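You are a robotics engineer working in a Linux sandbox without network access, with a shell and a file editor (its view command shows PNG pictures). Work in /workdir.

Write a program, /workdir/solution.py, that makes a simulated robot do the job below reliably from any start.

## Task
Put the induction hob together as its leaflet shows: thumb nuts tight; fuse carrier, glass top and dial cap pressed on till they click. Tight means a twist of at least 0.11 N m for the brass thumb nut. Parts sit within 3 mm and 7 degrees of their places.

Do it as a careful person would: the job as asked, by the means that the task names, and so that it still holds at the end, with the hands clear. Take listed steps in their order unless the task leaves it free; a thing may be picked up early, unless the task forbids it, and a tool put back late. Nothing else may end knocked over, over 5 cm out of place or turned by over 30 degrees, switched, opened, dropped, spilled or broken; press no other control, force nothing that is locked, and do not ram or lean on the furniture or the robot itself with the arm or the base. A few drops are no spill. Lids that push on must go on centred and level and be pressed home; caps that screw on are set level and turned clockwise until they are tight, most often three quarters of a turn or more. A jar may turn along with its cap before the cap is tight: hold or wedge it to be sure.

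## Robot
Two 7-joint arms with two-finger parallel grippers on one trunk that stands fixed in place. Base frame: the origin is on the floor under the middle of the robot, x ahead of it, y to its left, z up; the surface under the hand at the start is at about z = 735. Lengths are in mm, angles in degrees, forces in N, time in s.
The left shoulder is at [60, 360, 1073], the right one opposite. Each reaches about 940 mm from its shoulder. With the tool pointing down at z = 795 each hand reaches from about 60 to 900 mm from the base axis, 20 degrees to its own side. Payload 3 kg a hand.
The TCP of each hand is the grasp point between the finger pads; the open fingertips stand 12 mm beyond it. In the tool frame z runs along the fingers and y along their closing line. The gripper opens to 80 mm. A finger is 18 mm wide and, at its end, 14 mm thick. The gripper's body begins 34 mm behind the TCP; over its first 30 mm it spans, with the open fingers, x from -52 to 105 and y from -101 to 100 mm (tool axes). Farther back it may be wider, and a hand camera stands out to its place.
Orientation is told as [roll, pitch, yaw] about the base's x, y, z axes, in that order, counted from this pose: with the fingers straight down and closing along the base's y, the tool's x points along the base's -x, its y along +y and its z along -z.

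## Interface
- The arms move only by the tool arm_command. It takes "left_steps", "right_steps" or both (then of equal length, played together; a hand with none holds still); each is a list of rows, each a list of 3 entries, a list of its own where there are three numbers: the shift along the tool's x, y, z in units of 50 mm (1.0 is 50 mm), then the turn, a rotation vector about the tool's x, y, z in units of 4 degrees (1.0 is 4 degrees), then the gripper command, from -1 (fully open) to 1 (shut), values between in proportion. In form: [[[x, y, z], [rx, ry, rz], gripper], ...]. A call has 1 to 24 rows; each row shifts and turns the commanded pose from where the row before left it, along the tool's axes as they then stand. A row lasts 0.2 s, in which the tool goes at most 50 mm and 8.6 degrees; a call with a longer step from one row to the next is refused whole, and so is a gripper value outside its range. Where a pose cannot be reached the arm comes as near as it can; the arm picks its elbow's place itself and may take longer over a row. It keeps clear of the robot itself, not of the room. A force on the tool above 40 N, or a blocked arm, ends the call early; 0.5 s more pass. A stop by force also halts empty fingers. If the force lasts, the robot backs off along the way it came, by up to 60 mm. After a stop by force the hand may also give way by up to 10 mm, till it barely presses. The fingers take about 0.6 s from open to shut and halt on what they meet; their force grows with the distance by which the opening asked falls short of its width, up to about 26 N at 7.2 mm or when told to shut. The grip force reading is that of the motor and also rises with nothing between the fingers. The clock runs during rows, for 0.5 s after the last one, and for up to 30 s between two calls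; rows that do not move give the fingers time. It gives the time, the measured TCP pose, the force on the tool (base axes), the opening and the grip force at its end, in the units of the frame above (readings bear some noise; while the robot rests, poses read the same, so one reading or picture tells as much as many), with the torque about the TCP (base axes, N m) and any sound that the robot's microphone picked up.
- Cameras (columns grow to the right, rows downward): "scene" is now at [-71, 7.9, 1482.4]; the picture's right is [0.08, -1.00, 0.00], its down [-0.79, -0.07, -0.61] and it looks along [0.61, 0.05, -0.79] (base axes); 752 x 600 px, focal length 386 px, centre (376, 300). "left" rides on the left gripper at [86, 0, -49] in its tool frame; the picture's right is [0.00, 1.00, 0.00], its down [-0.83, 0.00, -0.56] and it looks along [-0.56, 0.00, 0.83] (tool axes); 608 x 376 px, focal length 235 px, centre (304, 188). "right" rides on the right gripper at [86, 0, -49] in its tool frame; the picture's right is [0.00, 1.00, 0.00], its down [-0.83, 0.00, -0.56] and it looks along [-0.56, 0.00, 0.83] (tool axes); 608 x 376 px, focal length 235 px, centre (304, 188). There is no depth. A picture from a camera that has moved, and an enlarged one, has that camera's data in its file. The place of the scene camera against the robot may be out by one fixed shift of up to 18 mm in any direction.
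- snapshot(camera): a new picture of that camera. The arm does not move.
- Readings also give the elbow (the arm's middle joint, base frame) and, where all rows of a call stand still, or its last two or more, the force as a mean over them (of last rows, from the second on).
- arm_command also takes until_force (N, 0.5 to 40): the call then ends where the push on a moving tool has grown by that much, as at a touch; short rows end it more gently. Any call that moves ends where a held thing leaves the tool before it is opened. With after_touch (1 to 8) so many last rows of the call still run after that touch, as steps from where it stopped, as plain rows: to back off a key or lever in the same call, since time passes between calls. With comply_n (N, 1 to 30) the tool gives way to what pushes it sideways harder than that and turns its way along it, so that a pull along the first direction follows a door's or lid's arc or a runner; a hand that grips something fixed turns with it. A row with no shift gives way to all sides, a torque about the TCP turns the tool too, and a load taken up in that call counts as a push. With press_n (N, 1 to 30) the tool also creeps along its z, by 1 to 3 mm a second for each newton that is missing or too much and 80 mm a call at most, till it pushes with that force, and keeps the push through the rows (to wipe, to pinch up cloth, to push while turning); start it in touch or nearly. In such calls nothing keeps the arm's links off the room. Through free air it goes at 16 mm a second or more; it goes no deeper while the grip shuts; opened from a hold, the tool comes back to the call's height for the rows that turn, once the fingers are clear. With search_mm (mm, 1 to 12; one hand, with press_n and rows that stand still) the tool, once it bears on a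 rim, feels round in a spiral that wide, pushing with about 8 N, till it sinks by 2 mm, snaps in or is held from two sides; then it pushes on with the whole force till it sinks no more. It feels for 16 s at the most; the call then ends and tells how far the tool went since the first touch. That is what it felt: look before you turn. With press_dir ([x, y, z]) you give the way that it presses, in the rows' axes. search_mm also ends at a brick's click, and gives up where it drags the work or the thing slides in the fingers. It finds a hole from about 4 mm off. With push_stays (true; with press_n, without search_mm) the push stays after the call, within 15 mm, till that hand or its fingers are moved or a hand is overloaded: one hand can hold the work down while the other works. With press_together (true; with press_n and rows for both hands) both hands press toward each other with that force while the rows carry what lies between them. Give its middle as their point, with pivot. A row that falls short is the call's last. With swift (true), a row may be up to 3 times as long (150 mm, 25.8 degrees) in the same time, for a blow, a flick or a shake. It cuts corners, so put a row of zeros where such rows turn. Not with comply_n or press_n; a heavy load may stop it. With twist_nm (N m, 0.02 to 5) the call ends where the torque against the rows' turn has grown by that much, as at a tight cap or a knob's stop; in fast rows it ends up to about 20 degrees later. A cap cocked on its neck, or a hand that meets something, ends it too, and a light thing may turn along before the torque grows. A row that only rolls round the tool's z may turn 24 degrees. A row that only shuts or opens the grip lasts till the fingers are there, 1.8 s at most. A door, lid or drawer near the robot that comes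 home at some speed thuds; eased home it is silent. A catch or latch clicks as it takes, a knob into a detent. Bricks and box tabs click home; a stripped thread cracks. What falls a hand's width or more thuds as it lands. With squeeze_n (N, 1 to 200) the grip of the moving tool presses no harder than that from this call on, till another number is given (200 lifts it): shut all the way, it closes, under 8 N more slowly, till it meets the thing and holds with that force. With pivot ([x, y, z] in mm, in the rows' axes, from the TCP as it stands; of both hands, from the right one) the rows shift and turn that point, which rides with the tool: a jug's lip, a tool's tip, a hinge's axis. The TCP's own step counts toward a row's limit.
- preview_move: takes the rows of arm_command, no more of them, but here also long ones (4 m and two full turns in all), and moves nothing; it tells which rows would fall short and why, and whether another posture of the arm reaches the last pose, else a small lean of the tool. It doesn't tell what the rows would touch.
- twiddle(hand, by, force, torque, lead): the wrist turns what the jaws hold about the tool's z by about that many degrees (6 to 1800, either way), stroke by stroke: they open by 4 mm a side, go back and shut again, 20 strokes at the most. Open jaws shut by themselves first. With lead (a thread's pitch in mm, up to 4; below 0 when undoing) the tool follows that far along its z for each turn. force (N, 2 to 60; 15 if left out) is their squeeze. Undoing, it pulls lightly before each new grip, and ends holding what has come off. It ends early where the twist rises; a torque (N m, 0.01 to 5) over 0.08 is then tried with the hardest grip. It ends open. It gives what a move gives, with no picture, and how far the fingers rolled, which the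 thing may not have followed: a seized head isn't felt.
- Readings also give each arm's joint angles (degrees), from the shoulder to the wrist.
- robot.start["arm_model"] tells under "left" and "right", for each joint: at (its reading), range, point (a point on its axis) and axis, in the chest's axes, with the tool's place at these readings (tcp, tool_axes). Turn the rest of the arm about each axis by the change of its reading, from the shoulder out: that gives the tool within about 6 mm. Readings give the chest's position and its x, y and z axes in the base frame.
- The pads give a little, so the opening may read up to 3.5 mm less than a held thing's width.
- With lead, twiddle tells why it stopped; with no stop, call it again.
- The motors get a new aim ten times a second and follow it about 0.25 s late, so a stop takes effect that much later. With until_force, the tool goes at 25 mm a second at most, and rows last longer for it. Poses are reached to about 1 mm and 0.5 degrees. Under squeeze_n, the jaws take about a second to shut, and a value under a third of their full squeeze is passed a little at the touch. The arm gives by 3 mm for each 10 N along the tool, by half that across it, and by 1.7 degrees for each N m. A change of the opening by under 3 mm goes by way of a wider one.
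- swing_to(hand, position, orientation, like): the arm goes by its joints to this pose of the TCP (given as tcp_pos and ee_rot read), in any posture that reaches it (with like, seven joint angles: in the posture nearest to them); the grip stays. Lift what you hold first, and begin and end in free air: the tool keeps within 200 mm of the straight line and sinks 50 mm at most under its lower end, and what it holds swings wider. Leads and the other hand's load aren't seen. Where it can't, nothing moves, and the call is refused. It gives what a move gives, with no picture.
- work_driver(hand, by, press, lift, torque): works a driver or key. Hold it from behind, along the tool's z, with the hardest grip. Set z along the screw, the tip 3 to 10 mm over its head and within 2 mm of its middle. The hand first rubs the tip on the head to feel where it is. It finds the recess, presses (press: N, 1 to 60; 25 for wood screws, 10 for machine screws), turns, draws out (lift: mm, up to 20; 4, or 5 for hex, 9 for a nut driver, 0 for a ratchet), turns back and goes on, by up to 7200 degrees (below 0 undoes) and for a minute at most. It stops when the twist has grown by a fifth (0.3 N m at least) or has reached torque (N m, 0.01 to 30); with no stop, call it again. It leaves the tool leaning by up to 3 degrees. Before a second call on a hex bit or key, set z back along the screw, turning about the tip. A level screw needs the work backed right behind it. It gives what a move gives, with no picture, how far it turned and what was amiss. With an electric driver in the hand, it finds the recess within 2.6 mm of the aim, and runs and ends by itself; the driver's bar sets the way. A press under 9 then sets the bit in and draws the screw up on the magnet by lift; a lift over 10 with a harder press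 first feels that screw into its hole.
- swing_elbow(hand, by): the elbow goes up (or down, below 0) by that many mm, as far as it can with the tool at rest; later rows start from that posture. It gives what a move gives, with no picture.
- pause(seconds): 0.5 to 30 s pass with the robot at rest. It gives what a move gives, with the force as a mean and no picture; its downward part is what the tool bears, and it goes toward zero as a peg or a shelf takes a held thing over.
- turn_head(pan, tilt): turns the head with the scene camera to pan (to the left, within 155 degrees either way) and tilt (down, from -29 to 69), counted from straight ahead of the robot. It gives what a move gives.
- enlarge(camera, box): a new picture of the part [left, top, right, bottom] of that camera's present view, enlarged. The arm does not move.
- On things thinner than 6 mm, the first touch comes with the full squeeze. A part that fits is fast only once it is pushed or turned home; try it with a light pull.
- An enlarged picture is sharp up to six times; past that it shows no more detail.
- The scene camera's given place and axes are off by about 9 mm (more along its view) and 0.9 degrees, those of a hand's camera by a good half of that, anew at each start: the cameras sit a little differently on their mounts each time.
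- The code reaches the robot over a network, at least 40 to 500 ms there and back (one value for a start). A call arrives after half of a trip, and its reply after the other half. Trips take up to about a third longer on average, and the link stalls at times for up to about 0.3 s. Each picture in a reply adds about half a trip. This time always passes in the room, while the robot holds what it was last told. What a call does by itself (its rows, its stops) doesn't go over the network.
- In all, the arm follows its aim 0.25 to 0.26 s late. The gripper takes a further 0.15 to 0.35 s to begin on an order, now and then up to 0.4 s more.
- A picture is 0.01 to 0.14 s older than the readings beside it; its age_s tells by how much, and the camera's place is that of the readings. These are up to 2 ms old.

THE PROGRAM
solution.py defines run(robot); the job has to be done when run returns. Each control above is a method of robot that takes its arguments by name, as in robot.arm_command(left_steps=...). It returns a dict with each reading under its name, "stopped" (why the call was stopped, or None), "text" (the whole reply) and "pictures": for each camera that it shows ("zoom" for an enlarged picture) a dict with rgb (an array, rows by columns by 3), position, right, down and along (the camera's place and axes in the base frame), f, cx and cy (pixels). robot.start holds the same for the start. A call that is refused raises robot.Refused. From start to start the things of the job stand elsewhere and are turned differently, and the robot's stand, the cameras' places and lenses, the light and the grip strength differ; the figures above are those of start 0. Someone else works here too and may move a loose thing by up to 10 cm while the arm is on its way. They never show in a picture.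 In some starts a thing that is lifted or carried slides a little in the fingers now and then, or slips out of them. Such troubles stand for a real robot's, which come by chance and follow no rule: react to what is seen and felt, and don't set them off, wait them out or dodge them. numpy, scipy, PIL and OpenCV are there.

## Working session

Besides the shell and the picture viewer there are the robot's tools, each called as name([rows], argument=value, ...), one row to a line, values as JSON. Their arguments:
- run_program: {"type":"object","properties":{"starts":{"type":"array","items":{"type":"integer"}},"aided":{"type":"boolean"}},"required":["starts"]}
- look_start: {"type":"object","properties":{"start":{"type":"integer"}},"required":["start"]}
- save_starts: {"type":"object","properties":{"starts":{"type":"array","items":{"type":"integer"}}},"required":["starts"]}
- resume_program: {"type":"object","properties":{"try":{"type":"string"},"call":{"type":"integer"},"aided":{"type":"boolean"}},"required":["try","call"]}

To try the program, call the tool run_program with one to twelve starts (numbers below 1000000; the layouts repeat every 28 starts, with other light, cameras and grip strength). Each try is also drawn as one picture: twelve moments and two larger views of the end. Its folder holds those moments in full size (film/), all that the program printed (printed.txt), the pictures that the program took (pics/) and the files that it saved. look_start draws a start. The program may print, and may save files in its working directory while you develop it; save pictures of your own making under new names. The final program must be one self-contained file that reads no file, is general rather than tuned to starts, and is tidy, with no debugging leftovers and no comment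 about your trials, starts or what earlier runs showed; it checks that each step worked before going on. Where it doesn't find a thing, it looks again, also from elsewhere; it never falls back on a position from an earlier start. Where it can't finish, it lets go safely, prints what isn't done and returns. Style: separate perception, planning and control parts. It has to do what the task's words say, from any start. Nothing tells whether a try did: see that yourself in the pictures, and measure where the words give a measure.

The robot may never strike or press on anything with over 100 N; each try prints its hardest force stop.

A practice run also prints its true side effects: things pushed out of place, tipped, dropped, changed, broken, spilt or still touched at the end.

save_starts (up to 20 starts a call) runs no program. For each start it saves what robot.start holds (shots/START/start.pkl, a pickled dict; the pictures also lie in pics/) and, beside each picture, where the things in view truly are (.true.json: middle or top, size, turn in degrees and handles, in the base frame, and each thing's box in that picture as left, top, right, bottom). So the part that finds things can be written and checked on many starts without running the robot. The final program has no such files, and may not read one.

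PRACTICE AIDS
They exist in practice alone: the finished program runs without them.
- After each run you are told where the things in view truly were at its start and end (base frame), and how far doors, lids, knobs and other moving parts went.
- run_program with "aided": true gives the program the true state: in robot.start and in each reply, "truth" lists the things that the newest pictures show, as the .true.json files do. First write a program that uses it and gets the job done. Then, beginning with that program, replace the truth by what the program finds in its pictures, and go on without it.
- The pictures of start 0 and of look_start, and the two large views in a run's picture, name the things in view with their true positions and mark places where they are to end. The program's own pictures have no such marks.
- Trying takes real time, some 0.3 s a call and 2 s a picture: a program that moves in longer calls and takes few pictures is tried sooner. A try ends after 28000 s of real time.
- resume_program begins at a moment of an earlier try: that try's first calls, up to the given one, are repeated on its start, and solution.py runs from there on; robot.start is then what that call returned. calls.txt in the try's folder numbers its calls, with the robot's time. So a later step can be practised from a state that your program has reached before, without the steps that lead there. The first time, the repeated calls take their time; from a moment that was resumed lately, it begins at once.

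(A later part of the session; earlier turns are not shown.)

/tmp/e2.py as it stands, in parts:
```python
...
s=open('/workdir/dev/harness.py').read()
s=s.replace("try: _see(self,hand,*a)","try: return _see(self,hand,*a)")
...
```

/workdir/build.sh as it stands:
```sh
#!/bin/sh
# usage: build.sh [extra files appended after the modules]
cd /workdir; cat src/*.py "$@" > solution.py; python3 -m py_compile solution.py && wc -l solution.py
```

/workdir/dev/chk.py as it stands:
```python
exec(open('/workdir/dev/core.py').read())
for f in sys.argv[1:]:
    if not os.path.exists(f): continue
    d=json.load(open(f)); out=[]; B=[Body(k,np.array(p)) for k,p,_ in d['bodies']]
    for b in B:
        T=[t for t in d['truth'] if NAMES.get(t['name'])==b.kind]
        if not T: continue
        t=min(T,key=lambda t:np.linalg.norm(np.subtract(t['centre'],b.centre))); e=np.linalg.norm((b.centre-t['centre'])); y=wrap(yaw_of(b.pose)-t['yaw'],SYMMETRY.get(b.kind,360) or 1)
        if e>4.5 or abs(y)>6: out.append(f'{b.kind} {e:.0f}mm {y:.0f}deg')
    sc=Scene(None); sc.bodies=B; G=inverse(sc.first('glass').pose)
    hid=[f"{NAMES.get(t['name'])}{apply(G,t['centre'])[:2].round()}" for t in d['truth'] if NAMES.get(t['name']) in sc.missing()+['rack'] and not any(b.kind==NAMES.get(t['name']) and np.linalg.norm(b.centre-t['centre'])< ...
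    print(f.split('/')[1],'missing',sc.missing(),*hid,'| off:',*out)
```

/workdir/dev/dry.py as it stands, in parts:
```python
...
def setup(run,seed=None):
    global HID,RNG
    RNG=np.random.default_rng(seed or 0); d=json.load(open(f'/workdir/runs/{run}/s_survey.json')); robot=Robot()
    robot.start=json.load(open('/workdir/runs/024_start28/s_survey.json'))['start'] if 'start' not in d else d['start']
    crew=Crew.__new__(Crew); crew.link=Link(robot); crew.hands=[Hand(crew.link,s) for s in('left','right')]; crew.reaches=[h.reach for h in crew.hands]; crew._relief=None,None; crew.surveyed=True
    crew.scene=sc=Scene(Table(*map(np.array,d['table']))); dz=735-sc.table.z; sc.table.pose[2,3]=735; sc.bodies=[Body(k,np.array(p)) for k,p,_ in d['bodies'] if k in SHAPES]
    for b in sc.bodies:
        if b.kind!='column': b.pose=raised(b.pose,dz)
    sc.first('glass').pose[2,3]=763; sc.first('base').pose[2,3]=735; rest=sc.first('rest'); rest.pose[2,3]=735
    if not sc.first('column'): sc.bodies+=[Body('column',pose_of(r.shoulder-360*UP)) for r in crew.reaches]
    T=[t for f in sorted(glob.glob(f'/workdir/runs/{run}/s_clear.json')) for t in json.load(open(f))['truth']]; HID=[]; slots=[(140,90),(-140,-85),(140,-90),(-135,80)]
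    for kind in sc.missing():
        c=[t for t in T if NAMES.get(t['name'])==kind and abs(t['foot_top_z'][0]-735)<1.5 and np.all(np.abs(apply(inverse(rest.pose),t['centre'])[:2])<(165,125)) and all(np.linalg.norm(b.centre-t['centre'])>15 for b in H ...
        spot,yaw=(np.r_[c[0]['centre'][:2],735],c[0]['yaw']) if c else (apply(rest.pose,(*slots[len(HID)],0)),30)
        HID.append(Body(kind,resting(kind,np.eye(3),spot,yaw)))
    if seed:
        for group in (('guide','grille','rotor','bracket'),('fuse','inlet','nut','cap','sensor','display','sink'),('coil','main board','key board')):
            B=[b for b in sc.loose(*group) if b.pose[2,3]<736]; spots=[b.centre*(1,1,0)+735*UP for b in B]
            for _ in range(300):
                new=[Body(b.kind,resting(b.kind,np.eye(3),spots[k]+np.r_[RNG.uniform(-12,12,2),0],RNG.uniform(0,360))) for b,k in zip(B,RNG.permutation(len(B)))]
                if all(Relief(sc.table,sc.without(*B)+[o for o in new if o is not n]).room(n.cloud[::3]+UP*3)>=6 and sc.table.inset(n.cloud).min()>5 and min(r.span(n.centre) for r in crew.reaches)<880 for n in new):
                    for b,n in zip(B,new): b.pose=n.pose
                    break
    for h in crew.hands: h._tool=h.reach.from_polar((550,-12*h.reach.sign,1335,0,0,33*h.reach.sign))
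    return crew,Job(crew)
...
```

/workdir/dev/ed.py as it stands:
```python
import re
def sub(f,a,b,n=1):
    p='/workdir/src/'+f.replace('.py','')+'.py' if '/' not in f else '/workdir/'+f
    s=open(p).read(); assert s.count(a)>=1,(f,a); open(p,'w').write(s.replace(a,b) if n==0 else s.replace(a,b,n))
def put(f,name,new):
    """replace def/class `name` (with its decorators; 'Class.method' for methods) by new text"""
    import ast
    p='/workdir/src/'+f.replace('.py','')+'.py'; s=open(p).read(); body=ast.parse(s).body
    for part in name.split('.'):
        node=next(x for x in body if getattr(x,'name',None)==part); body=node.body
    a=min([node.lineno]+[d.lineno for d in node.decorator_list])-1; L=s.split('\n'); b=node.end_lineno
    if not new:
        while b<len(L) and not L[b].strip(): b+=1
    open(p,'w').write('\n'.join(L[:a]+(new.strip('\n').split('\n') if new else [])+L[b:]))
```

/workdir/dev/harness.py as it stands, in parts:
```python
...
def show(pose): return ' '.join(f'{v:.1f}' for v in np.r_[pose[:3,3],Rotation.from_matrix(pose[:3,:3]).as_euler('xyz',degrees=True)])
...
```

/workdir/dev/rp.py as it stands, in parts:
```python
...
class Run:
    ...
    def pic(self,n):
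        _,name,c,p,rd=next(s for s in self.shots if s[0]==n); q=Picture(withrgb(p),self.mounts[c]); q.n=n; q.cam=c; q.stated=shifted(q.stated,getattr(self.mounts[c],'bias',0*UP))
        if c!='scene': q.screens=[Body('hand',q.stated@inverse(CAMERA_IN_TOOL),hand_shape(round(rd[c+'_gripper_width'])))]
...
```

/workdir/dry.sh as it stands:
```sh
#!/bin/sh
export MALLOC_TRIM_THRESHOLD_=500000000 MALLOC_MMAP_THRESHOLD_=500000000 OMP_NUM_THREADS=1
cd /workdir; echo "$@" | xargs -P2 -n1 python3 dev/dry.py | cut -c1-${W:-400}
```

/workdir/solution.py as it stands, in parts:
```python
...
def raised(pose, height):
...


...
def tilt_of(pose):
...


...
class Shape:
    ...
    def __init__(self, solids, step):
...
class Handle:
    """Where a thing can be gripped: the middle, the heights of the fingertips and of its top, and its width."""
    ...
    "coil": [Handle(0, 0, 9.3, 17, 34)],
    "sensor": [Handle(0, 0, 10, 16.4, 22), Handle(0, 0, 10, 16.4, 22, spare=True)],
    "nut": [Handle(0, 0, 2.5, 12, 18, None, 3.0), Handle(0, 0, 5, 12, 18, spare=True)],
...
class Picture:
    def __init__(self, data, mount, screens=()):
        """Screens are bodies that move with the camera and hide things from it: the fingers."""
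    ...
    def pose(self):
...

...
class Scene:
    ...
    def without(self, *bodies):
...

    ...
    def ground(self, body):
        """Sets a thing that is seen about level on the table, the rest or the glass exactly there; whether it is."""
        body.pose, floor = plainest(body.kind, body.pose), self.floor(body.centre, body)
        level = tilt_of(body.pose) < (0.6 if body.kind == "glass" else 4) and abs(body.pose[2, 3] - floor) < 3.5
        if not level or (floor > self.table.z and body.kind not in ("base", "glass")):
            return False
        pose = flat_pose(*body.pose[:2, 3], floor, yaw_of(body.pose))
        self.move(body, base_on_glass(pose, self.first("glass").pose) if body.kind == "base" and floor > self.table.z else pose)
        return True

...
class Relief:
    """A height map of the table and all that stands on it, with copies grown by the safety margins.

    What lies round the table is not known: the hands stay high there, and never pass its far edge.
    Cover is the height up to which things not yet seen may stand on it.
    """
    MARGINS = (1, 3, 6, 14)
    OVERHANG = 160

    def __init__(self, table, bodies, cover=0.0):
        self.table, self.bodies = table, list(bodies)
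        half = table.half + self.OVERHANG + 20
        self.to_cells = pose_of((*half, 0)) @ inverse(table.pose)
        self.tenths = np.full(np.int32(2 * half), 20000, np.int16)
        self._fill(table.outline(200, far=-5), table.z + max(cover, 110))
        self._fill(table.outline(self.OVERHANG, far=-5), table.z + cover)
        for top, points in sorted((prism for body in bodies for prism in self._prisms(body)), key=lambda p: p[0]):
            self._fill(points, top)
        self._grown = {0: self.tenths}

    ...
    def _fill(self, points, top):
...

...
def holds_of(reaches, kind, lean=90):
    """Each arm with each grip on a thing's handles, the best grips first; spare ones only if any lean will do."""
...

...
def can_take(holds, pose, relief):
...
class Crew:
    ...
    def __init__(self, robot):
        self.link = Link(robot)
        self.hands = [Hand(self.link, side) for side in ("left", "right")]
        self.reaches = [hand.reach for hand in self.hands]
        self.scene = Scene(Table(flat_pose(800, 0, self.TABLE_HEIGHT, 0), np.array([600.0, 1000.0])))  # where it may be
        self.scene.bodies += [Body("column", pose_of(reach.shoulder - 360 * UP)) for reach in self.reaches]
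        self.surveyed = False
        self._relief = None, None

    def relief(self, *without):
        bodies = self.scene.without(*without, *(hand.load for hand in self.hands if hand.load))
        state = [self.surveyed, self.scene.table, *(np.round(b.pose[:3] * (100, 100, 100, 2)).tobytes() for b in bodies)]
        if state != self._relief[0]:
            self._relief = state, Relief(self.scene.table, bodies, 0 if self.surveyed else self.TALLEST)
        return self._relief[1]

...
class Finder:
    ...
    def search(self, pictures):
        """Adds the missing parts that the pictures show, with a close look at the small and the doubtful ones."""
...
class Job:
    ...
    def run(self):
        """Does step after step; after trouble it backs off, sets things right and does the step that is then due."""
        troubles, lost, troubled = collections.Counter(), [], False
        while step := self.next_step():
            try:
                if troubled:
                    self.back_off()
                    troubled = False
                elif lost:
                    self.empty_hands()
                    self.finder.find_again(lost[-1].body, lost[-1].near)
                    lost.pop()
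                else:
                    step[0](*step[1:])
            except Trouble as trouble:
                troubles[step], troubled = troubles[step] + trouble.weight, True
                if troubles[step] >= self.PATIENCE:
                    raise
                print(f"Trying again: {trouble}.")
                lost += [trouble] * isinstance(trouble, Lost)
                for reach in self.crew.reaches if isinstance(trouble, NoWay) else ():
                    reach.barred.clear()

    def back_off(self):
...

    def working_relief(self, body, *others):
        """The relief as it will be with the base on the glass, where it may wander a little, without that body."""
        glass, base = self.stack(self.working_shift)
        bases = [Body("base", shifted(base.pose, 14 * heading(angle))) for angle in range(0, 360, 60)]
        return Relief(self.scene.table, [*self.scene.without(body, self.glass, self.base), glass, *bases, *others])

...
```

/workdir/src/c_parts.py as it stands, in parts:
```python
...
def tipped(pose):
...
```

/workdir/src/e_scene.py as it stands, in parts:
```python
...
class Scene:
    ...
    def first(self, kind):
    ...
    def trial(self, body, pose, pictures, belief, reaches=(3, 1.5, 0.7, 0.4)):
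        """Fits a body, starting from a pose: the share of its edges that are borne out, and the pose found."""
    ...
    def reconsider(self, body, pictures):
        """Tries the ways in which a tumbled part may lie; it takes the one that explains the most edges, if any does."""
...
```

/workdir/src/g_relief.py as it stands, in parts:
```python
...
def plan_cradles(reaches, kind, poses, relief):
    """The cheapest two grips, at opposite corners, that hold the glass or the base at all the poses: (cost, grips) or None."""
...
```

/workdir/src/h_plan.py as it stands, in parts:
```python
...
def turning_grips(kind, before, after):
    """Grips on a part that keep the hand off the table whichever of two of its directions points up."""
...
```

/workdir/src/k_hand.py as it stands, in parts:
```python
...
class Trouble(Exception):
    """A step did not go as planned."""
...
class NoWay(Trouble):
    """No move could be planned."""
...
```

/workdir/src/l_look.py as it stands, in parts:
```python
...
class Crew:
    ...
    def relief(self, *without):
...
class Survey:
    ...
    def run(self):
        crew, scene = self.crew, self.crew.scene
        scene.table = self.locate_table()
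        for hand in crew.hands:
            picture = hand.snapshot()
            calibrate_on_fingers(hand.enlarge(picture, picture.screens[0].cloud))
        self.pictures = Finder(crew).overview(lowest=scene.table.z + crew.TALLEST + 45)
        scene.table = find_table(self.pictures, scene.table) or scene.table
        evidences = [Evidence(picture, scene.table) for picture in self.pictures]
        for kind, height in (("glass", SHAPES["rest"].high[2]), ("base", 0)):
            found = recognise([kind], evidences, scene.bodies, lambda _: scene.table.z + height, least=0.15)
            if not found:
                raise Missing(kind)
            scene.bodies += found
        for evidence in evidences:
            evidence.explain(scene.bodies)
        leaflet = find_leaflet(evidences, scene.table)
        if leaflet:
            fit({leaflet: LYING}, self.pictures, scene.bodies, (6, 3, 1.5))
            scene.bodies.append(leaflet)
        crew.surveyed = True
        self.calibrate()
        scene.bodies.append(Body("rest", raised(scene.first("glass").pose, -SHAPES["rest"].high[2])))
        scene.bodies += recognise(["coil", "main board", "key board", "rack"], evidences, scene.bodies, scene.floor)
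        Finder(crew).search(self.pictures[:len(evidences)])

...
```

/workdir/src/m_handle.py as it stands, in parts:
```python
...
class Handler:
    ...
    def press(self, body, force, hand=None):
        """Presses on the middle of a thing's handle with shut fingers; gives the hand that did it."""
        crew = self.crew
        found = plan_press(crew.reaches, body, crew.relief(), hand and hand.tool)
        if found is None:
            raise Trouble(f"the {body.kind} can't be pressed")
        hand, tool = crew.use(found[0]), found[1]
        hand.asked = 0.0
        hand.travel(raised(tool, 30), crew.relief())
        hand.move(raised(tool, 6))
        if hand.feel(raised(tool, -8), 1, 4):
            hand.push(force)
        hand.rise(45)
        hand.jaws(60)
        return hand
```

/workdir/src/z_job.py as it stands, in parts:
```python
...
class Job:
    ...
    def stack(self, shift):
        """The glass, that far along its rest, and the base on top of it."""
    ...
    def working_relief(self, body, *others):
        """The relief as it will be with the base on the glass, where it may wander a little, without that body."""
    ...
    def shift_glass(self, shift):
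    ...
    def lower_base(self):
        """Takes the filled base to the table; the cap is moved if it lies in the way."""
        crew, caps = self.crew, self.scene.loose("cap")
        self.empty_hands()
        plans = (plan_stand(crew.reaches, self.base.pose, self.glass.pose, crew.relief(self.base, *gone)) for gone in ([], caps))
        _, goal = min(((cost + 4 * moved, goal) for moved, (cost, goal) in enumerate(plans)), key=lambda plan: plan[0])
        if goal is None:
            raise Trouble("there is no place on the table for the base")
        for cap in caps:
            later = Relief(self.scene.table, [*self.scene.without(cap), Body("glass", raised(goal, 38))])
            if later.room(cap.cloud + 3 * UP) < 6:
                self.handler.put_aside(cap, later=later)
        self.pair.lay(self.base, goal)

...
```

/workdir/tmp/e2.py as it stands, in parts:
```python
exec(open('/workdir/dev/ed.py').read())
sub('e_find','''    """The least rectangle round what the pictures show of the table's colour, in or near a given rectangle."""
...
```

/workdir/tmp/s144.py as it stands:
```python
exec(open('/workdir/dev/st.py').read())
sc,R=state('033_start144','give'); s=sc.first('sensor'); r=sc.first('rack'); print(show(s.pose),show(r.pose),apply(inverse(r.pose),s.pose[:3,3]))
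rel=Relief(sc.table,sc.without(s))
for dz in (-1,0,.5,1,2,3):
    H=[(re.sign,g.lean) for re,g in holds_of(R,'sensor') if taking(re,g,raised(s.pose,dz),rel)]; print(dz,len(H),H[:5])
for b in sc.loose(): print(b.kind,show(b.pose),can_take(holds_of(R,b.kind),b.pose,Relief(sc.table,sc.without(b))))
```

```bash
cd /workdir && sed -n 215,394p src/h_plan.py; cat src/n_pair.py
```

```text
    places = free_poses(hull, later, yaws, price) if holds and onward else ()
    for count, place in enumerate(itertools.islice(places, 400)):
        goal = place @ lying
        carry = plan_carry(holds, pose, [goal], relief, later)
        after = carry and plan_carry(onward, goal, [goal], later)
        if after:
            carries.append((carry.cost + after.cost + count / 60, carry))
        if len(carries) > 7:
            break
    return min(carries, key=lambda item: item[0], default=(0, None))[1]


@functools.lru_cache(maxsize=None)
def clamping_faces(kind, axis):
    """Where the pads can bear when they close along one of a part's axes.

    Gives a frame with its y along that axis, a grid across it, and for each pair of faces their two heights
    and a map: 1 where both bear, and far below 0 where something stands in the way.
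    """
    shape, frame, pairs = SHAPES[kind], np.roll(np.eye(3), axis - 1, 0), []
    grid = np.stack(np.meshgrid(*(np.arange(v.min() - 28, v.max() + 28, 0.5) for v in (shape.hull @ frame).T[::2]), indexing="ij"), -1)

    def gap(height):
        return shape.gap(np.insert(grid, 1, height, -1) @ frame.T)

    for low, high in {(round(c[:, axis].min(), 1), round(c[:, axis].max(), 1)) for c in (shape.hull, shape.bulk[0].corners)}:
        if high - low < 74:
            in_way = np.min([gap(y) for y in (low - 2, low - 8, high + 2, high + 8)], 0) < 1.5
            pairs.append((low, high, (np.maximum(gap(low + 0.25), gap(high - 0.25)) < 0) - 1000 * in_way))
    return frame, grid, pairs


@functools.lru_cache(maxsize=None)
def turning_grips(kind, before, after):
    """Grips on a part that keep the hand off the table whichever of two of its directions points up."""
    shape, ups, found = SHAPES[kind], np.array([before, after]), []
    for axis in np.flatnonzero(np.abs(ups).max(0) < (0.5 if kind in ENDS else 0.15)):
        frame, grid, pairs = clamping_faces(kind, axis)
        spots = grid[32:-32:3, 32:-32:3].reshape(-1, 2)
        for (low, high, face), side, angle in itertools.product(pairs, (0, 180), range(0, 360, 5)):
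            rotation, hand = frame @ turn("y", angle) @ turn("z", side), hand_points(round(high - low + 6))
            places = np.insert(spots, 1, (low + high) / 2, 1) @ frame.T
            sunk = (hand @ rotation.T @ ups.T - 0.04 * np.abs(hand[:, :1])).min(0) - (shape.hull @ ups.T).min(0)
            clear = np.all(places @ ups.T + sunk > 1.2, 1) & np.all(ups @ rotation[:, 2] < -0.4)
            cells = np.round((spots[clear, None] + (PAD @ rotation.T @ frame)[:, ::2] - grid[0, 0]) / 0.5).astype(int)
            shares = face[cells[..., 0], cells[..., 1]].sum(1) / np.clip((face > 0).sum() / 4, 1, 250)
            if shares.max(initial=0) > 0.25:
                best = (np.minimum(shares, 1) - np.linalg.norm(places[clear] - shape.centre, axis=1) / 100).argmax()
                tool, cost = pose_of(places[clear][best], rotation), 0.5 / min(shares[best], 1) + 2 + (ups @ rotation[:, 2]).sum()
                if shares[best] > 0.2 and shape.gap(apply(tool, hand)).min() > 1:
                    found.append(Grip(tool, Handle(0, 0, shape.centre[2], shape.high[2], high - low), 0, cost))
    return sorted(found, key=lambda grip: grip.cost)


@functools.lru_cache(maxsize=None)
def turnings(kind, before, goes):
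    """The first goes that set a tipped part upright within so many: the grips for each, and the attitude to let go in.

    The part may be let go while it still leans, if it then falls the right way.
    """
    found = []
    for after in resting_ups(kind):
        angle = np.degrees(np.arccos(np.clip(np.dot(unit(before), unit(after)), -1, 1)))
        if 20 < angle < 125 and (after[2] > 0.75 or (goes > 1 and turnings(kind, after, goes - 1))):
            axis = unit(np.cross(after, before))
            for share in (0, 0.3, 0.5, 0.7) + (0.8, 0.87) * (kind in ENDS):
                short = share * min(steadiness(kind, after, np.cross(unit(after), axis)), angle)
                up = from_rotvec(np.radians(short) * axis) @ unit(after)
                grips = turning_grips(kind, before, tuple(up.round(3)))
                found += [(grips[0].cost + short / 40 + share, grips, attitude_of(up))] if grips else []
    return [option[1:] for option in sorted(found, key=lambda option: option[0])]


def end_grips(kind, up, handle, leans):
    """Grips on one end of a part that lies on its back, with the hand leaning out over that end."""
    found, floor = [], (SHAPES[kind].hull @ up).min()
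    for lean, side in itertools.product(leans, (0, 180)):
        rotation = turn("z", handle.closing - 90) @ turn("y", -lean) @ turn("z", side)
        place = (handle.x, handle.y, handle.tips) - 3 * rotation[:, 2]
        sunk = floor + 1.5 - (apply(pose_of(place, rotation), hand_shape(round(handle.width + 6)).corners) @ up).min()
        found += [Grip(pose_of(place + max(sunk, 0) * unit(up), rotation), handle, 0, max(sunk, 0) / 5)] * bool(sunk < 8)
    return sorted(found, key=lambda grip: grip.cost)


def flips(kind, up):
    """Like turnings, for a long part on its back: held by one end, it is swung past the vertical and stood on the other."""
    found = [(end_grips(kind, up, handle, [lean for lean in (58, 44, 36, 28) if lean + short > 97]),
              attitude_of(turn("z", handle.closing - 90) @ turn("y", short) @ UP))
             for short in (56, 64, 72) for handle in ENDS.get(kind, ()) if up[2] < -0.85]
    return [option for option in found if option[0]]


def plan_righting(reaches, body, relief):
    """A carry that turns a tipped part nearer to upright, or else brings it to where that can be done."""
    kind, up, holds = body.kind, nearest_up(body.kind, body.pose), functools.partial(holds_with, reaches)
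    options = flips(kind, up) or next(filter(None, (turnings(kind, up, goes) for goes in (1, 2, 3))), [])
    level = turning_grips(kind, up, up) + [grip for end in ENDS.get(kind, ()) for grip in end_grips(kind, up, end, (0, 20, -20))]
    plans = [(holds(grips), holds(grips), attitude) for grips, attitude in options]
    plans += [(holds(level), holds(grips), attitude_of(unit(up))) for grips, _ in options[:2] + options[-1:]]
    for now, then, attitude in plans:
        takes = [(next(filter(None, (taking(*hold, body.pose @ spin, relief) for hold in now)), None), spin)
                 for spin in spins(kind, body.pose)]
        for _, spin in sorted((take for take in takes if take[0]), key=lambda take: take[0])[:3]:
            carry = plan_staging(kind, now, body.pose @ spin, relief, relief, then, attitude)
            if carry:
                return replace(carry, grip=replace(carry.grip, tool=spin @ carry.grip.tool), goal=carry.goal @ inverse(spin))
    return None


def plan_stand(reaches, base, glass, relief):
    """A free place to which both hands can carry the base, and where glass and cap can be put on: (cost, pose or None).

    It costs much more if the base must not land even a little astray.
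    """
    seats = {seat.kind: seat for seat in LEAFLET}
    caps, bare = holds_of(reaches, "cap", 0)[:8], Relief(relief.table, [body for body in relief.bodies if body.kind != "glass"])
    corners = np.array([(1, 1, 0), (1, -1, 0), (-1, 1, 0), (-1, -1, 0)]) * SHAPES["glass"].high
    yaws, plans = yaw_of(glass) + np.array([0, -15, 15, -30, 30, -45, 45, -65, 65, -90, 90]), []

    def stretch(spots, yaw):
        """How far an arm has to reach for the hands to hold two opposite corners."""
        left, right = np.stack([spans_of(reaches, spots + corner) for corner in corners @ turn("z", yaw).T], 1)
        return np.maximum(left, right[::-1]).min(0)

    def price(spots):
        spans, stretches = spans_of(reaches, spots), np.array([stretch(spots, yaw) for yaw in yaws])
        return (np.maximum(spans - 600, 0).sum(0) / 60 + np.maximum(420 - spans, 0).sum(0) / 40
                + np.linalg.norm((spots - glass[:3, 3])[:, :2], axis=1) / 300
                + np.where(stretches < 885, np.maximum(stretches - 820, 0) / 15, np.inf))

    coarse, fine = (free_poses(SHAPES["glass"].hull, relief, yaws, price, apart) for apart in (35, 10))
    for count, goal in enumerate(itertools.chain(itertools.islice(coarse, 60), itertools.islice(fine, 300))):
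        on_top = goal @ seats["glass"].pose
        first = plan_cradles(reaches, "base", [base, goal], relief)
        second = first and plan_cradles(reaches, "glass", [glass, on_top], bare)
        if second and plan_carry(caps, None, seats["cap"].poses(on_top), relief):
            astray = plan_cradles(reaches, "glass", [glass, *(on_top @ flat_pose(off, off, 0, off) for off in (3, -3))], bare)
            cost = first[0] + (astray[0] if astray else second[0] + 8)
            plans.append((cost + min(count, 20) / 40 + abs(wrap(yaw_of(goal) - yaw_of(glass))) / 60, goal))
        if any(cost < 9 for cost, _ in plans) and (len(plans) > 5 or count > 20):
            break
    return min(plans, key=lambda plan: plan[0], default=(np.inf, None))


def glass_on_rest(rest, shift, relief):
    """The pose of the glass when it is set down that far along its rest; one end may come to lie on the base."""
    half, bars = SHAPES["glass"].high, SHAPES["rest"].high
    corners = np.array([(1, 1, 0), (1, -1, 0), (-1, -1, 0), (-1, 1, 0)]) * (half - 1)
    rim = np.linspace(corners, np.roll(corners, 1, 0), 200).reshape(-1, 3)
    hinge = rest @ pose_of((-np.sign(shift) * bars[0], 0, bars[2]))
    for tilt in np.arange(0, 6, 0.2):
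        pose = hinge @ pose_of(rotation=turn("y", -np.sign(shift) * tilt)) @ inverse(hinge) @ rest @ pose_of((shift, 0, bars[2]))
        if relief.headroom(apply(pose, rim), 0) > -0.8:
            return pose
    return None


def plan_view(reach, point, far, relief, present, facing=None, slant=0.0, lowest=0.0):
    """A stance from which the hand's camera, about that far away, has the point in the middle of its view."""
    outward, options = bearing(point - reach.shoulder), []
    for back, roll, lean in itertools.product((0, 14, 28, 42), range(0, 360, 30), (14, 24, 34)):
        sight = turn("z", outward) @ turn("y", -back)
        rotation = sight @ turn("z", roll) @ turn("y", lean) @ TOOL_DOWN
        tool = pose_of(point + far * sight[:, 2] - rotation @ CAMERA_IN_TOOL[:3, 3], rotation)
        turned = abs(wrap(roll - facing)) / 25 if facing is not None else angle_between(tool, present) / 150
        options.append((abs(back - slant) / 12 + (34 - lean) / 40 + turned, raised(tool, max(0.0, lowest - tool[2, 3]))))
    best = None
    for cost, tool in sorted(options, key=lambda option: option[0]):
        if best and cost > best.cost:
            break
        eye = apply(tool, CAMERA_IN_TOOL[:3, 3])
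        if relief.headroom(apply(tool, hand_points(80)), 14) < 25:
            continue
        found = stance(reach, tool, 80, relief)
        if found and found.posture.slack > 6:
            found.cost += cost + 3 * any(b.hides(point[None], eye)[0] for b in relief.bodies if b.shape.radius > 150)
            best = found if best is None or found.cost < best.cost else best
    return best




class Pair:
    """Both hands, carrying the glass or the base between them by two of its corners."""
    SQUEEZES = {"glass": 22.0, "base": 28.0}
    GIVE = 0.15  # mm for each newton

    def __init__(self, crew, finder):
        self.crew, self.scene, self.finder = crew, crew.scene, finder
        self.hands, self.link = crew.hands, crew.link
        self.body = self.grips = None

    @property
    def squeeze(self):
        left, right = self.hands
        line = unit((right.tool[:3, 3] - left.tool[:3, 3]) * (1, 1, 0))
        return float((right.reading("force") - left.reading("force")) @ line / 2)

    @property
    def gap(self):
        return distance(*(hand.tool for hand in self.hands))

    @property
    def pushes(self):
        """The downward push of each hand; below zero while it bears a weight."""
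        return [hand.reading("force")[2] for hand in self.hands]

    def move(self, goals, step=25.0, count=1, **options):
        count = max(count, *(len(hand.rows([goal], step)) for hand, goal in zip(self.hands, goals)))
        rows = {f"{hand.side}_steps": hand.rows([goal], step, count) for hand, goal in zip(self.hands, goals)}
        return self.link.call("arm_command", **rows, **options)

    @staticmethod
    def spread(tools, by):
        line = unit((tools[1][:3, 3] - tools[0][:3, 3]) * (1, 1, 0))
        return shifted(tools[0], -by * line), shifted(tools[1], by * line)

    def pictures(self):
        return [hand.snapshot() for hand in self.hands]

    def take(self, body, goal):
        """Straddles two corners of a thing, so that it can be carried to the goal, and presses them together."""
        crew, self.body = self.crew, body
        starts = [shifted(body.pose, share * unit(goal[:3, 3] - body.pose[:3, 3])) for share in (0, 4, 8)]
        plan = next(filter(None, (plan_cradles(crew.reaches, body.kind, [start, goal], crew.relief(body)) for start in starts)), None)
        if plan is None:
            raise NoWay(f"the hands can't hold the {body.kind} on its way")
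        for hand in self.hands:
            crew.park(hand)
        for hand, tool in zip(self.hands, self.spread([body.pose @ grip for grip in plan[1]], 6)):
            hand.asked = CRADLE_OPENING
            hand.travel(raised(tool, 70), crew.relief())
        self.finder.confirm(body, self.pictures())
        wide = self.spread([body.pose @ grip for grip in plan[1]], 6)
        self.move([raised(tool, 32) for tool in wide])
        if self.move(wide, step=4, until_force=8)["stopped"]:
            raise Trouble(f"the fingers met something beside the {body.kind}")
        for share in (0.4, 1.0):
            self.move([hand.tool for hand in self.hands], count=7, press_n=share * self.SQUEEZES[body.kind], press_together=True)
        self.grips = [inverse(body.pose) @ hand.tool for hand in self.hands]
        if self.squeeze < self.SQUEEZES[body.kind] / 2:
            raise Trouble(f"the hands did not close on the {body.kind}")

    def carry(self, pose, step=20.0):
        """Carries the load in a straight line, leg by leg; the gap between the hands is trimmed to keep the squeeze."""
        body, start = self.body, self.body.pose
        legs = int(max(distance(start, pose) / 40, angle_between(start, pose) / 8)) + 1
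        for leg in range(1, legs + 1):
            self.scene.move(body, blend(start, pose, leg / legs))
            goals = [body.pose @ grip for grip in self.grips]
            gap = self.gap + 2 * self.GIVE * (self.squeeze - self.SQUEEZES[body.kind])
            reply = self.move(self.spread(goals, (gap - distance(*goals)) / 2), step)
            if self.squeeze < 5:
                raise Lost(body)
            if halted(reply) or fell_short(reply):
                raise Trouble(f"the hands were stopped with the {body.kind}")

    def see_load(self, pictures):
        """Finds how the load sits between the hands."""
        if self.scene.refit(self.body, pictures, Belief((3, 3, 2, 1.5, 1.5, 1)), (4, 2, 1, 0.5)):
            self.grips = [inverse(self.body.pose) @ hand.tool for hand in self.hands]

    def bring(self, goal):
        """Lifts the load over what is in its way and holds it above the goal."""
        body, relief = self.body, self.crew.relief(self.body)
        under = np.vstack([body.shape.skin * (1, 1, 0)] + [apply(grip, hand_points(CRADLE_OPENING)[::3]) for grip in self.grips])
        way = [blend(body.pose, goal, share) for share in np.linspace(0, 1, 12)]
        height = max(pose[2, 3] - relief.headroom(apply(pose, under), 6) for pose in way) + 12
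        height = max(height, body.pose[2, 3] + 12, goal[2, 3] + 12)
        self.carry(raised(body.pose, 10), 4)
        self.see_load(self.pictures())
        self.carry(raised(body.pose, height - body.pose[2, 3]), 10)
        self.carry(raised(goal, height - goal[2, 3]))

    def lower(self, goal, begin, force):
        """Lowers the load from that height over the goal till the hands push with that force, it catches or it clicks."""
        self.link.sounds.clear()
        with contextlib.suppress(Trouble):
            for height in np.arange(begin, -8, -1.5):
                self.carry(raised(goal, height), 3)
                if sum(self.pushes) > force or max(self.pushes) > 14 or self.link.clicked():
                    return

    def release(self):
        """Draws the hands apart till they are clear of the load, and up."""
        wanted = self.gap + 12 * bool(self.grips)
        self.grips = None
        for _ in range(5):
            if self.gap < wanted - 1:
                self.move(self.spread([hand.tool for hand in self.hands], min(8.0, (wanted - self.gap) / 2 + 1)), step=4)
        for height, step in ((25, 8), (45, 25)):
            above = [raised(hand.tool, height) for hand in self.hands]
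            if self.move(above, step)["stopped"]:
                self.move(above, step)

    def abandon(self):
        """Sets the load down where it is, if it is still held, and lets go."""
        body = self.body
        if self.squeeze > 5:
            drop = max(0.0, self.crew.relief(body).headroom(apply(body.pose, body.shape.skin * (1, 1, 0)), 0))
            self.lower(raised(body.pose, -drop), drop, -2)
        self.release()

    def lay(self, body, goal):
        """Takes the glass or the base to another place."""
        self.take(body, goal)
        self.bring(goal)
        self.carry(raised(goal, 12), 10)
        self.see_load(self.pictures())
        self.lower(goal, 3, -2)
        self.release()
        self.scene.move(body, goal)
        self.finder.confirm(body, self.pictures())

    def put_on(self, body, seat):
        """Puts the glass on the base and presses it home."""
        base = self.scene.first(seat.parent)
        self.take(body, seat.nearest(base.pose, body.pose))
        self.bring(base.pose @ seat.pose)
        for height in (seat.entry + 8, seat.entry + 2):
            self.carry(raised(base.pose @ seat.pose, height), 8)
            pictures = self.pictures()
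            self.see_load(pictures)
            if not self.scene.refit(base, pictures, NUDGED):
                raise Lost(base)
        self.lower(base.pose @ seat.pose, seat.entry, 22)
        self.release()
        self.scene.refit(body, self.pictures(), Belief((2, 2, 4, 1.5, 1.5, 1)), (5, 2.5, 1, 0.5))
```

```bash
cd /workdir && cat > tmp/e3.py <<'E'
exec(open('/workdir/dev/ed.py').read())
sub('c_parts','Handle(0, 0, 10, 16.4, 22, spare=True)','Handle(0, 0, 11.2, 16.4, 22, spare=True)')
sub('e_scene','''        if not level or (floor > self.table.z and body.kind not in ("base", "glass")):
''','''        if body.kind == "sensor" and tilt_of(body.pose) < 4 and floor > self.table.z:
            body.pose = raised(body.pose, max(0.0, self.table.z + 1 - body.pose[2, 3]))  # its head bears on the rack
        if not level or (floor > self.table.z and body.kind not in ("base", "glass")):
''')
sub('g_relief','''    Cover is the height up to which things not yet seen may stand on it.
''','''    Cover is the height up to which things not yet seen may stand on it; all things are taken to be lower by give.
''')
sub('g_relief','def __init__(self, table, bodies, cover=0.0):','def __init__(self, table, bodies, cover=0.0, give=0.0):')
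sub('g_relief','            self._fill(points, top)\n','            self._fill(points, top - give * (top > table.z + 4))\n')
sub('l_look','''        self.surveyed = False
''','''        self.surveyed = False
        self.give = 0.0  # the room in height that plans may lack, since the last bit of each move is felt
''')
sub('l_look','state = [self.surveyed, self.scene.table,','state = [self.surveyed, self.give, self.scene.table,')
sub('l_look','0 if self.surveyed else self.TALLEST)','0 if self.surveyed else self.TALLEST, self.give)')
sub('z_job','''                    step[0](*step[1:])
''','''                    step[0](*step[1:])
                    self.crew.give = 0.0
''')
sub('z_job','''                for reach in self.crew.reaches if isinstance(trouble, NoWay) else ():
                    reach.barred.clear()
''','''                if isinstance(trouble, NoWay):
                    self.crew.give = 1.5 * (troubles[step] > trouble.weight)
                    for reach in self.crew.reaches:
                        reach.barred.clear()
''')
E
python3 tmp/e3.py; sed -i 's/crew.surveyed=True/crew.surveyed=True; crew.give=0./' dev/dry.py dev/harness.py
cat >> tmp/s144.py <<'E'
print('give',can_take(holds_of(R,'sensor',28),s.pose,Relief(sc.table,sc.without(s),0,1.5)))
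sc.ground(s); print(show(s.pose),can_take(holds_of(R,'sensor',28),s.pose,rel))
E
python3 tmp/s144.py | tail -4
./build.sh; python3 - <<'E'
import ast,re,collections
src=open('/workdir/solution.py').read(); t=ast.parse(src); words=collections.Counter(re.findall(r'[A-Za-z_]\w*',src))
names=[n.name for n in ast.walk(t) if isinstance(n,(ast.FunctionDef,ast.ClassDef))]+[x.id for n in t.body if isinstance(n,ast.Assign) for tt in n.targets for x in ast.walk(tt) if isinstance(x,ast.Name)]+[(a.asname or a.name) for n in t.body if isinstance(n,(ast.Import,ast.ImportFrom)) for a in n.names]
print('unused',[n for n in names if words[n]<2])
for f in ast.walk(t):
    if isinstance(f,ast.FunctionDef):
        st={x.id for x in ast.walk(f) if isinstance(x,ast.Name) and isinstance(x.ctx,ast.Store)}|{a.arg for a in f.args.args}; ld={x.id for x in ast.walk(f) if isinstance(x,ast.Name) and isinstance(x.ctx,ast.Load)}
        if st-ld-{'_','self'}: print(f.name,st-ld-{'_','self'})
print('long',[i+1 for i,l in enumerate(src.split('\n')) if len(l)>132]); print([l.strip()[:90] for l in src.split('\n') if re.search(r'open\(|imwrite|print\(|layout|debug|TODO|\btruth',l)])
E
head -30 solution.py; time W=200 Q=1 ./dry.sh 033_start144 032_start131
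```

```text
sensor [593.37 -98.75 735.25  -0.    -0.    -0.  ] True
nut [ 736.96  536.81  735.03   -0.      0.   -179.95] True
give True
[593.37 -98.75 736.03  -0.    -0.    -0.  ] True
3350 solution.py
unused ['__post_init__']
shift_glass {'crew'}
long [510, 1456, 1956, 2606, 3005, 3210]
['print(f"Trying again: {trouble}.")', 'print(f"Gave up: {trouble}. Not done:", ", ".join(seat.kind for seat in (job.undone() if j']
"""Assembles an induction hob with a two-armed robot.

The file has five parts: geometry, the shapes of the things, perception, planning and control.
The job itself, in the leaflet's order, comes last. Lengths are in mm and angles in degrees.
"""
import collections
import contextlib
import functools
import itertools
from dataclasses import dataclass, field, replace

import cv2
import numpy as np
from scipy import fft, ndimage
from scipy.spatial import ConvexHull
from scipy.spatial.transform import Rotation

# ======================================================================================
# Geometry. A pose is a 4 x 4 matrix.
# ======================================================================================

UP = np.array([0.0, 0.0, 1.0])
TOOL_DOWN = np.diag([-1.0, 1.0, -1.0])


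def pose_of(position=(0, 0, 0), rotation=None):
    pose = np.eye(4)
    pose[:3, 3] = position
    if rotation is not None:
        pose[:3, :3] = rotation
131 OK 24s 7 [!noplace fuse @clear_crowded clear_away] PAIRg [!noplace fuse @clear_crowded clear_away] PAIRg PAIRg coilL28@853 sensR28@851 PAIRb PAIRg
144 OK 24s 6 [!noplace nut @clear_crowded clear_away] PAIRg PAIRg PAIRg coilL28@852 dispR19@816 PAIRb PAIRg
real	0m24.912s
user	0m49.054s
sys	0m0.251s
```

```bash
cd /workdir && grep -h -A14 "\] Error" runs/0{28,29,30,31,32,33}*/log.txt | grep -E "^[A-Za-z.]*(Error|error)" | sort | uniq -c; for n in 510 1456 1956 2606 3005 3210; do sed -n ${n}p solution.py; done; grep -n -A3 "def shift_glass" src/z_job.py
```

```text
    "grille": [Handle(0, 0, 8, 24, 3.8, 0), Handle(0, 0, 15, 24, 3.8, 0), Handle(0, -14, 8, 24, 3.8, 0), Handle(0, 14, 8, 24, 3.8, 0)],
            rated.append((possible * (prior + 0.1 * (not tipped(pose))) * result.weight * (result.borne - 0.6), result.borne, trial.pose))
    grid = np.stack(np.meshgrid(*(np.arange(v.min() - 28, v.max() + 28, 0.5) for v in (shape.hull @ frame).T[::2]), indexing="ij"), -1)
            for facing, far, along, slant in ((90, 290, 0, 14), (0, 200, 60, 0), (0, 270, 0, 42), (-90, 290, -60, 28), (-150, 220, 0, 0)):
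        plan = next(filter(None, (plan_cradles(crew.reaches, body.kind, [start, goal], crew.relief(body)) for start in starts)), None)
        return [body for body in near if not can_take(holds_of(self.crew.reaches, body.kind, 28), body.pose, self.working_relief(body))]
115:    def shift_glass(self, shift):
116-        crew, scene = self.crew, self.scene
117-        if abs(apply(inverse(self.rest.pose), self.glass.pose[:3, 3])[0] - shift) < 12:
118-            return
```

```bash
cd /workdir && cat > tmp/e4.py <<'E'
exec(open('/workdir/dev/ed.py').read())
sub('c_parts','Handle(0, 0, 15, 24, 3.8, 0), Handle(0, -14','Handle(0, 0, 15, 24, 3.8, 0),\n               Handle(0, -14')
sub('e_scene','''            rated.append((possible * (prior + 0.1 * (not tipped(pose))) * result.weight * (result.borne - 0.6), result.borne, trial.pose))''','''            rating = possible * (prior + 0.1 * (not tipped(pose))) * result.weight * (result.borne - 0.6)
            rated.append((rating, result.borne, trial.pose))''')
sub('h_plan','''    grid = np.stack(np.meshgrid(*(np.arange(v.min() - 28, v.max() + 28, 0.5) for v in (shape.hull @ frame).T[::2]), indexing="ij"), -1)''','''    lines = (np.arange(v.min() - 28, v.max() + 28, 0.5) for v in (shape.hull @ frame).T[::2])
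    grid = np.stack(np.meshgrid(*lines, indexing="ij"), -1)''')
sub('l_look','''        for hand in crew.hands:
            for facing, far, along, slant in ((90, 290, 0, 14), (0, 200, 60, 0), (0, 270, 0, 42), (-90, 290, -60, 28), (-150, 220, 0, 0)):''','''        views = ((90, 290, 0, 14), (0, 200, 60, 0), (0, 270, 0, 42), (-90, 290, -60, 28), (-150, 220, 0, 0))
        for hand in crew.hands:
            for facing, far, along, slant in views:''')
sub('n_pair','''        plan = next(filter(None, (plan_cradles(crew.reaches, body.kind, [start, goal], crew.relief(body)) for start in starts)), None)''','''        plans = (plan_cradles(crew.reaches, body.kind, [start, goal], crew.relief(body)) for start in starts)
        plan = next(filter(None, plans), None)''')
sub('z_job','''        return [body for body in near if not can_take(holds_of(self.crew.reaches, body.kind, 28), body.pose, self.working_relief(body))]''','''        return [body for body in near
                if not can_take(holds_of(self.crew.reaches, body.kind, 28), body.pose, self.working_relief(body))]''')
sub('z_job','''    def shift_glass(self, shift):
        crew, scene = self.crew, self.scene''','''    def shift_glass(self, shift):
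        scene = self.scene''')
sub('z_job','raise Trouble("there is no place on the table for the base")','raise NoWay("there is no place on the table for the base")')
sub('m_handle','''raise Trouble(f"the {body.kind} can't be pressed")''','''raise NoWay(f"the {body.kind} can't be pressed")''')
E
python3 tmp/e4.py && ./build.sh && python3 - <<'E'
exec(open('/workdir/dev/rp.py').read())
print(len(turning_grips('nut',(1,0,0),(0,0,1))))
r=Run('033_start144','s_give.json'); s=r.scene.first('sensor'); P=[r.pic(667),r.pic(668)]; print(r.scene.reconsider(s,P),show(s.pose))
E
W=200 Q=1 ./dry.sh 032_start133 032_start138; rm -rf bak/src_034; cp -r src bak/src_034
```

```text
3356 solution.py
0
True [595.26 -99.85 738.01  -0.    -0.    -0.  ]
133 OK 20s 3 guidR19@816 coilL28@852 dispR19@811 PAIRb PAIRg
138 OK 24s 5 [!noplace nut @clear_crowded clear_away] PAIRg PAIRg PAIRg coilL38@876 PAIRb PAIRg
```

```bash
cd /workdir && for d in bak/src_033 src; do (cat $d/*.py; echo "print(len(turning_grips('nut',(1,0,0),(0,0,1))),len(turning_grips('fuse',(0,1,0),(0,1,0))),len(turnings('fuse',(0,1,0),1)))") > tmp/chk.py; python3 tmp/chk.py; done; cat src/*.py | cmp - solution.py && echo plain
```

```text
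0 102 3
0 102 3
plain
```

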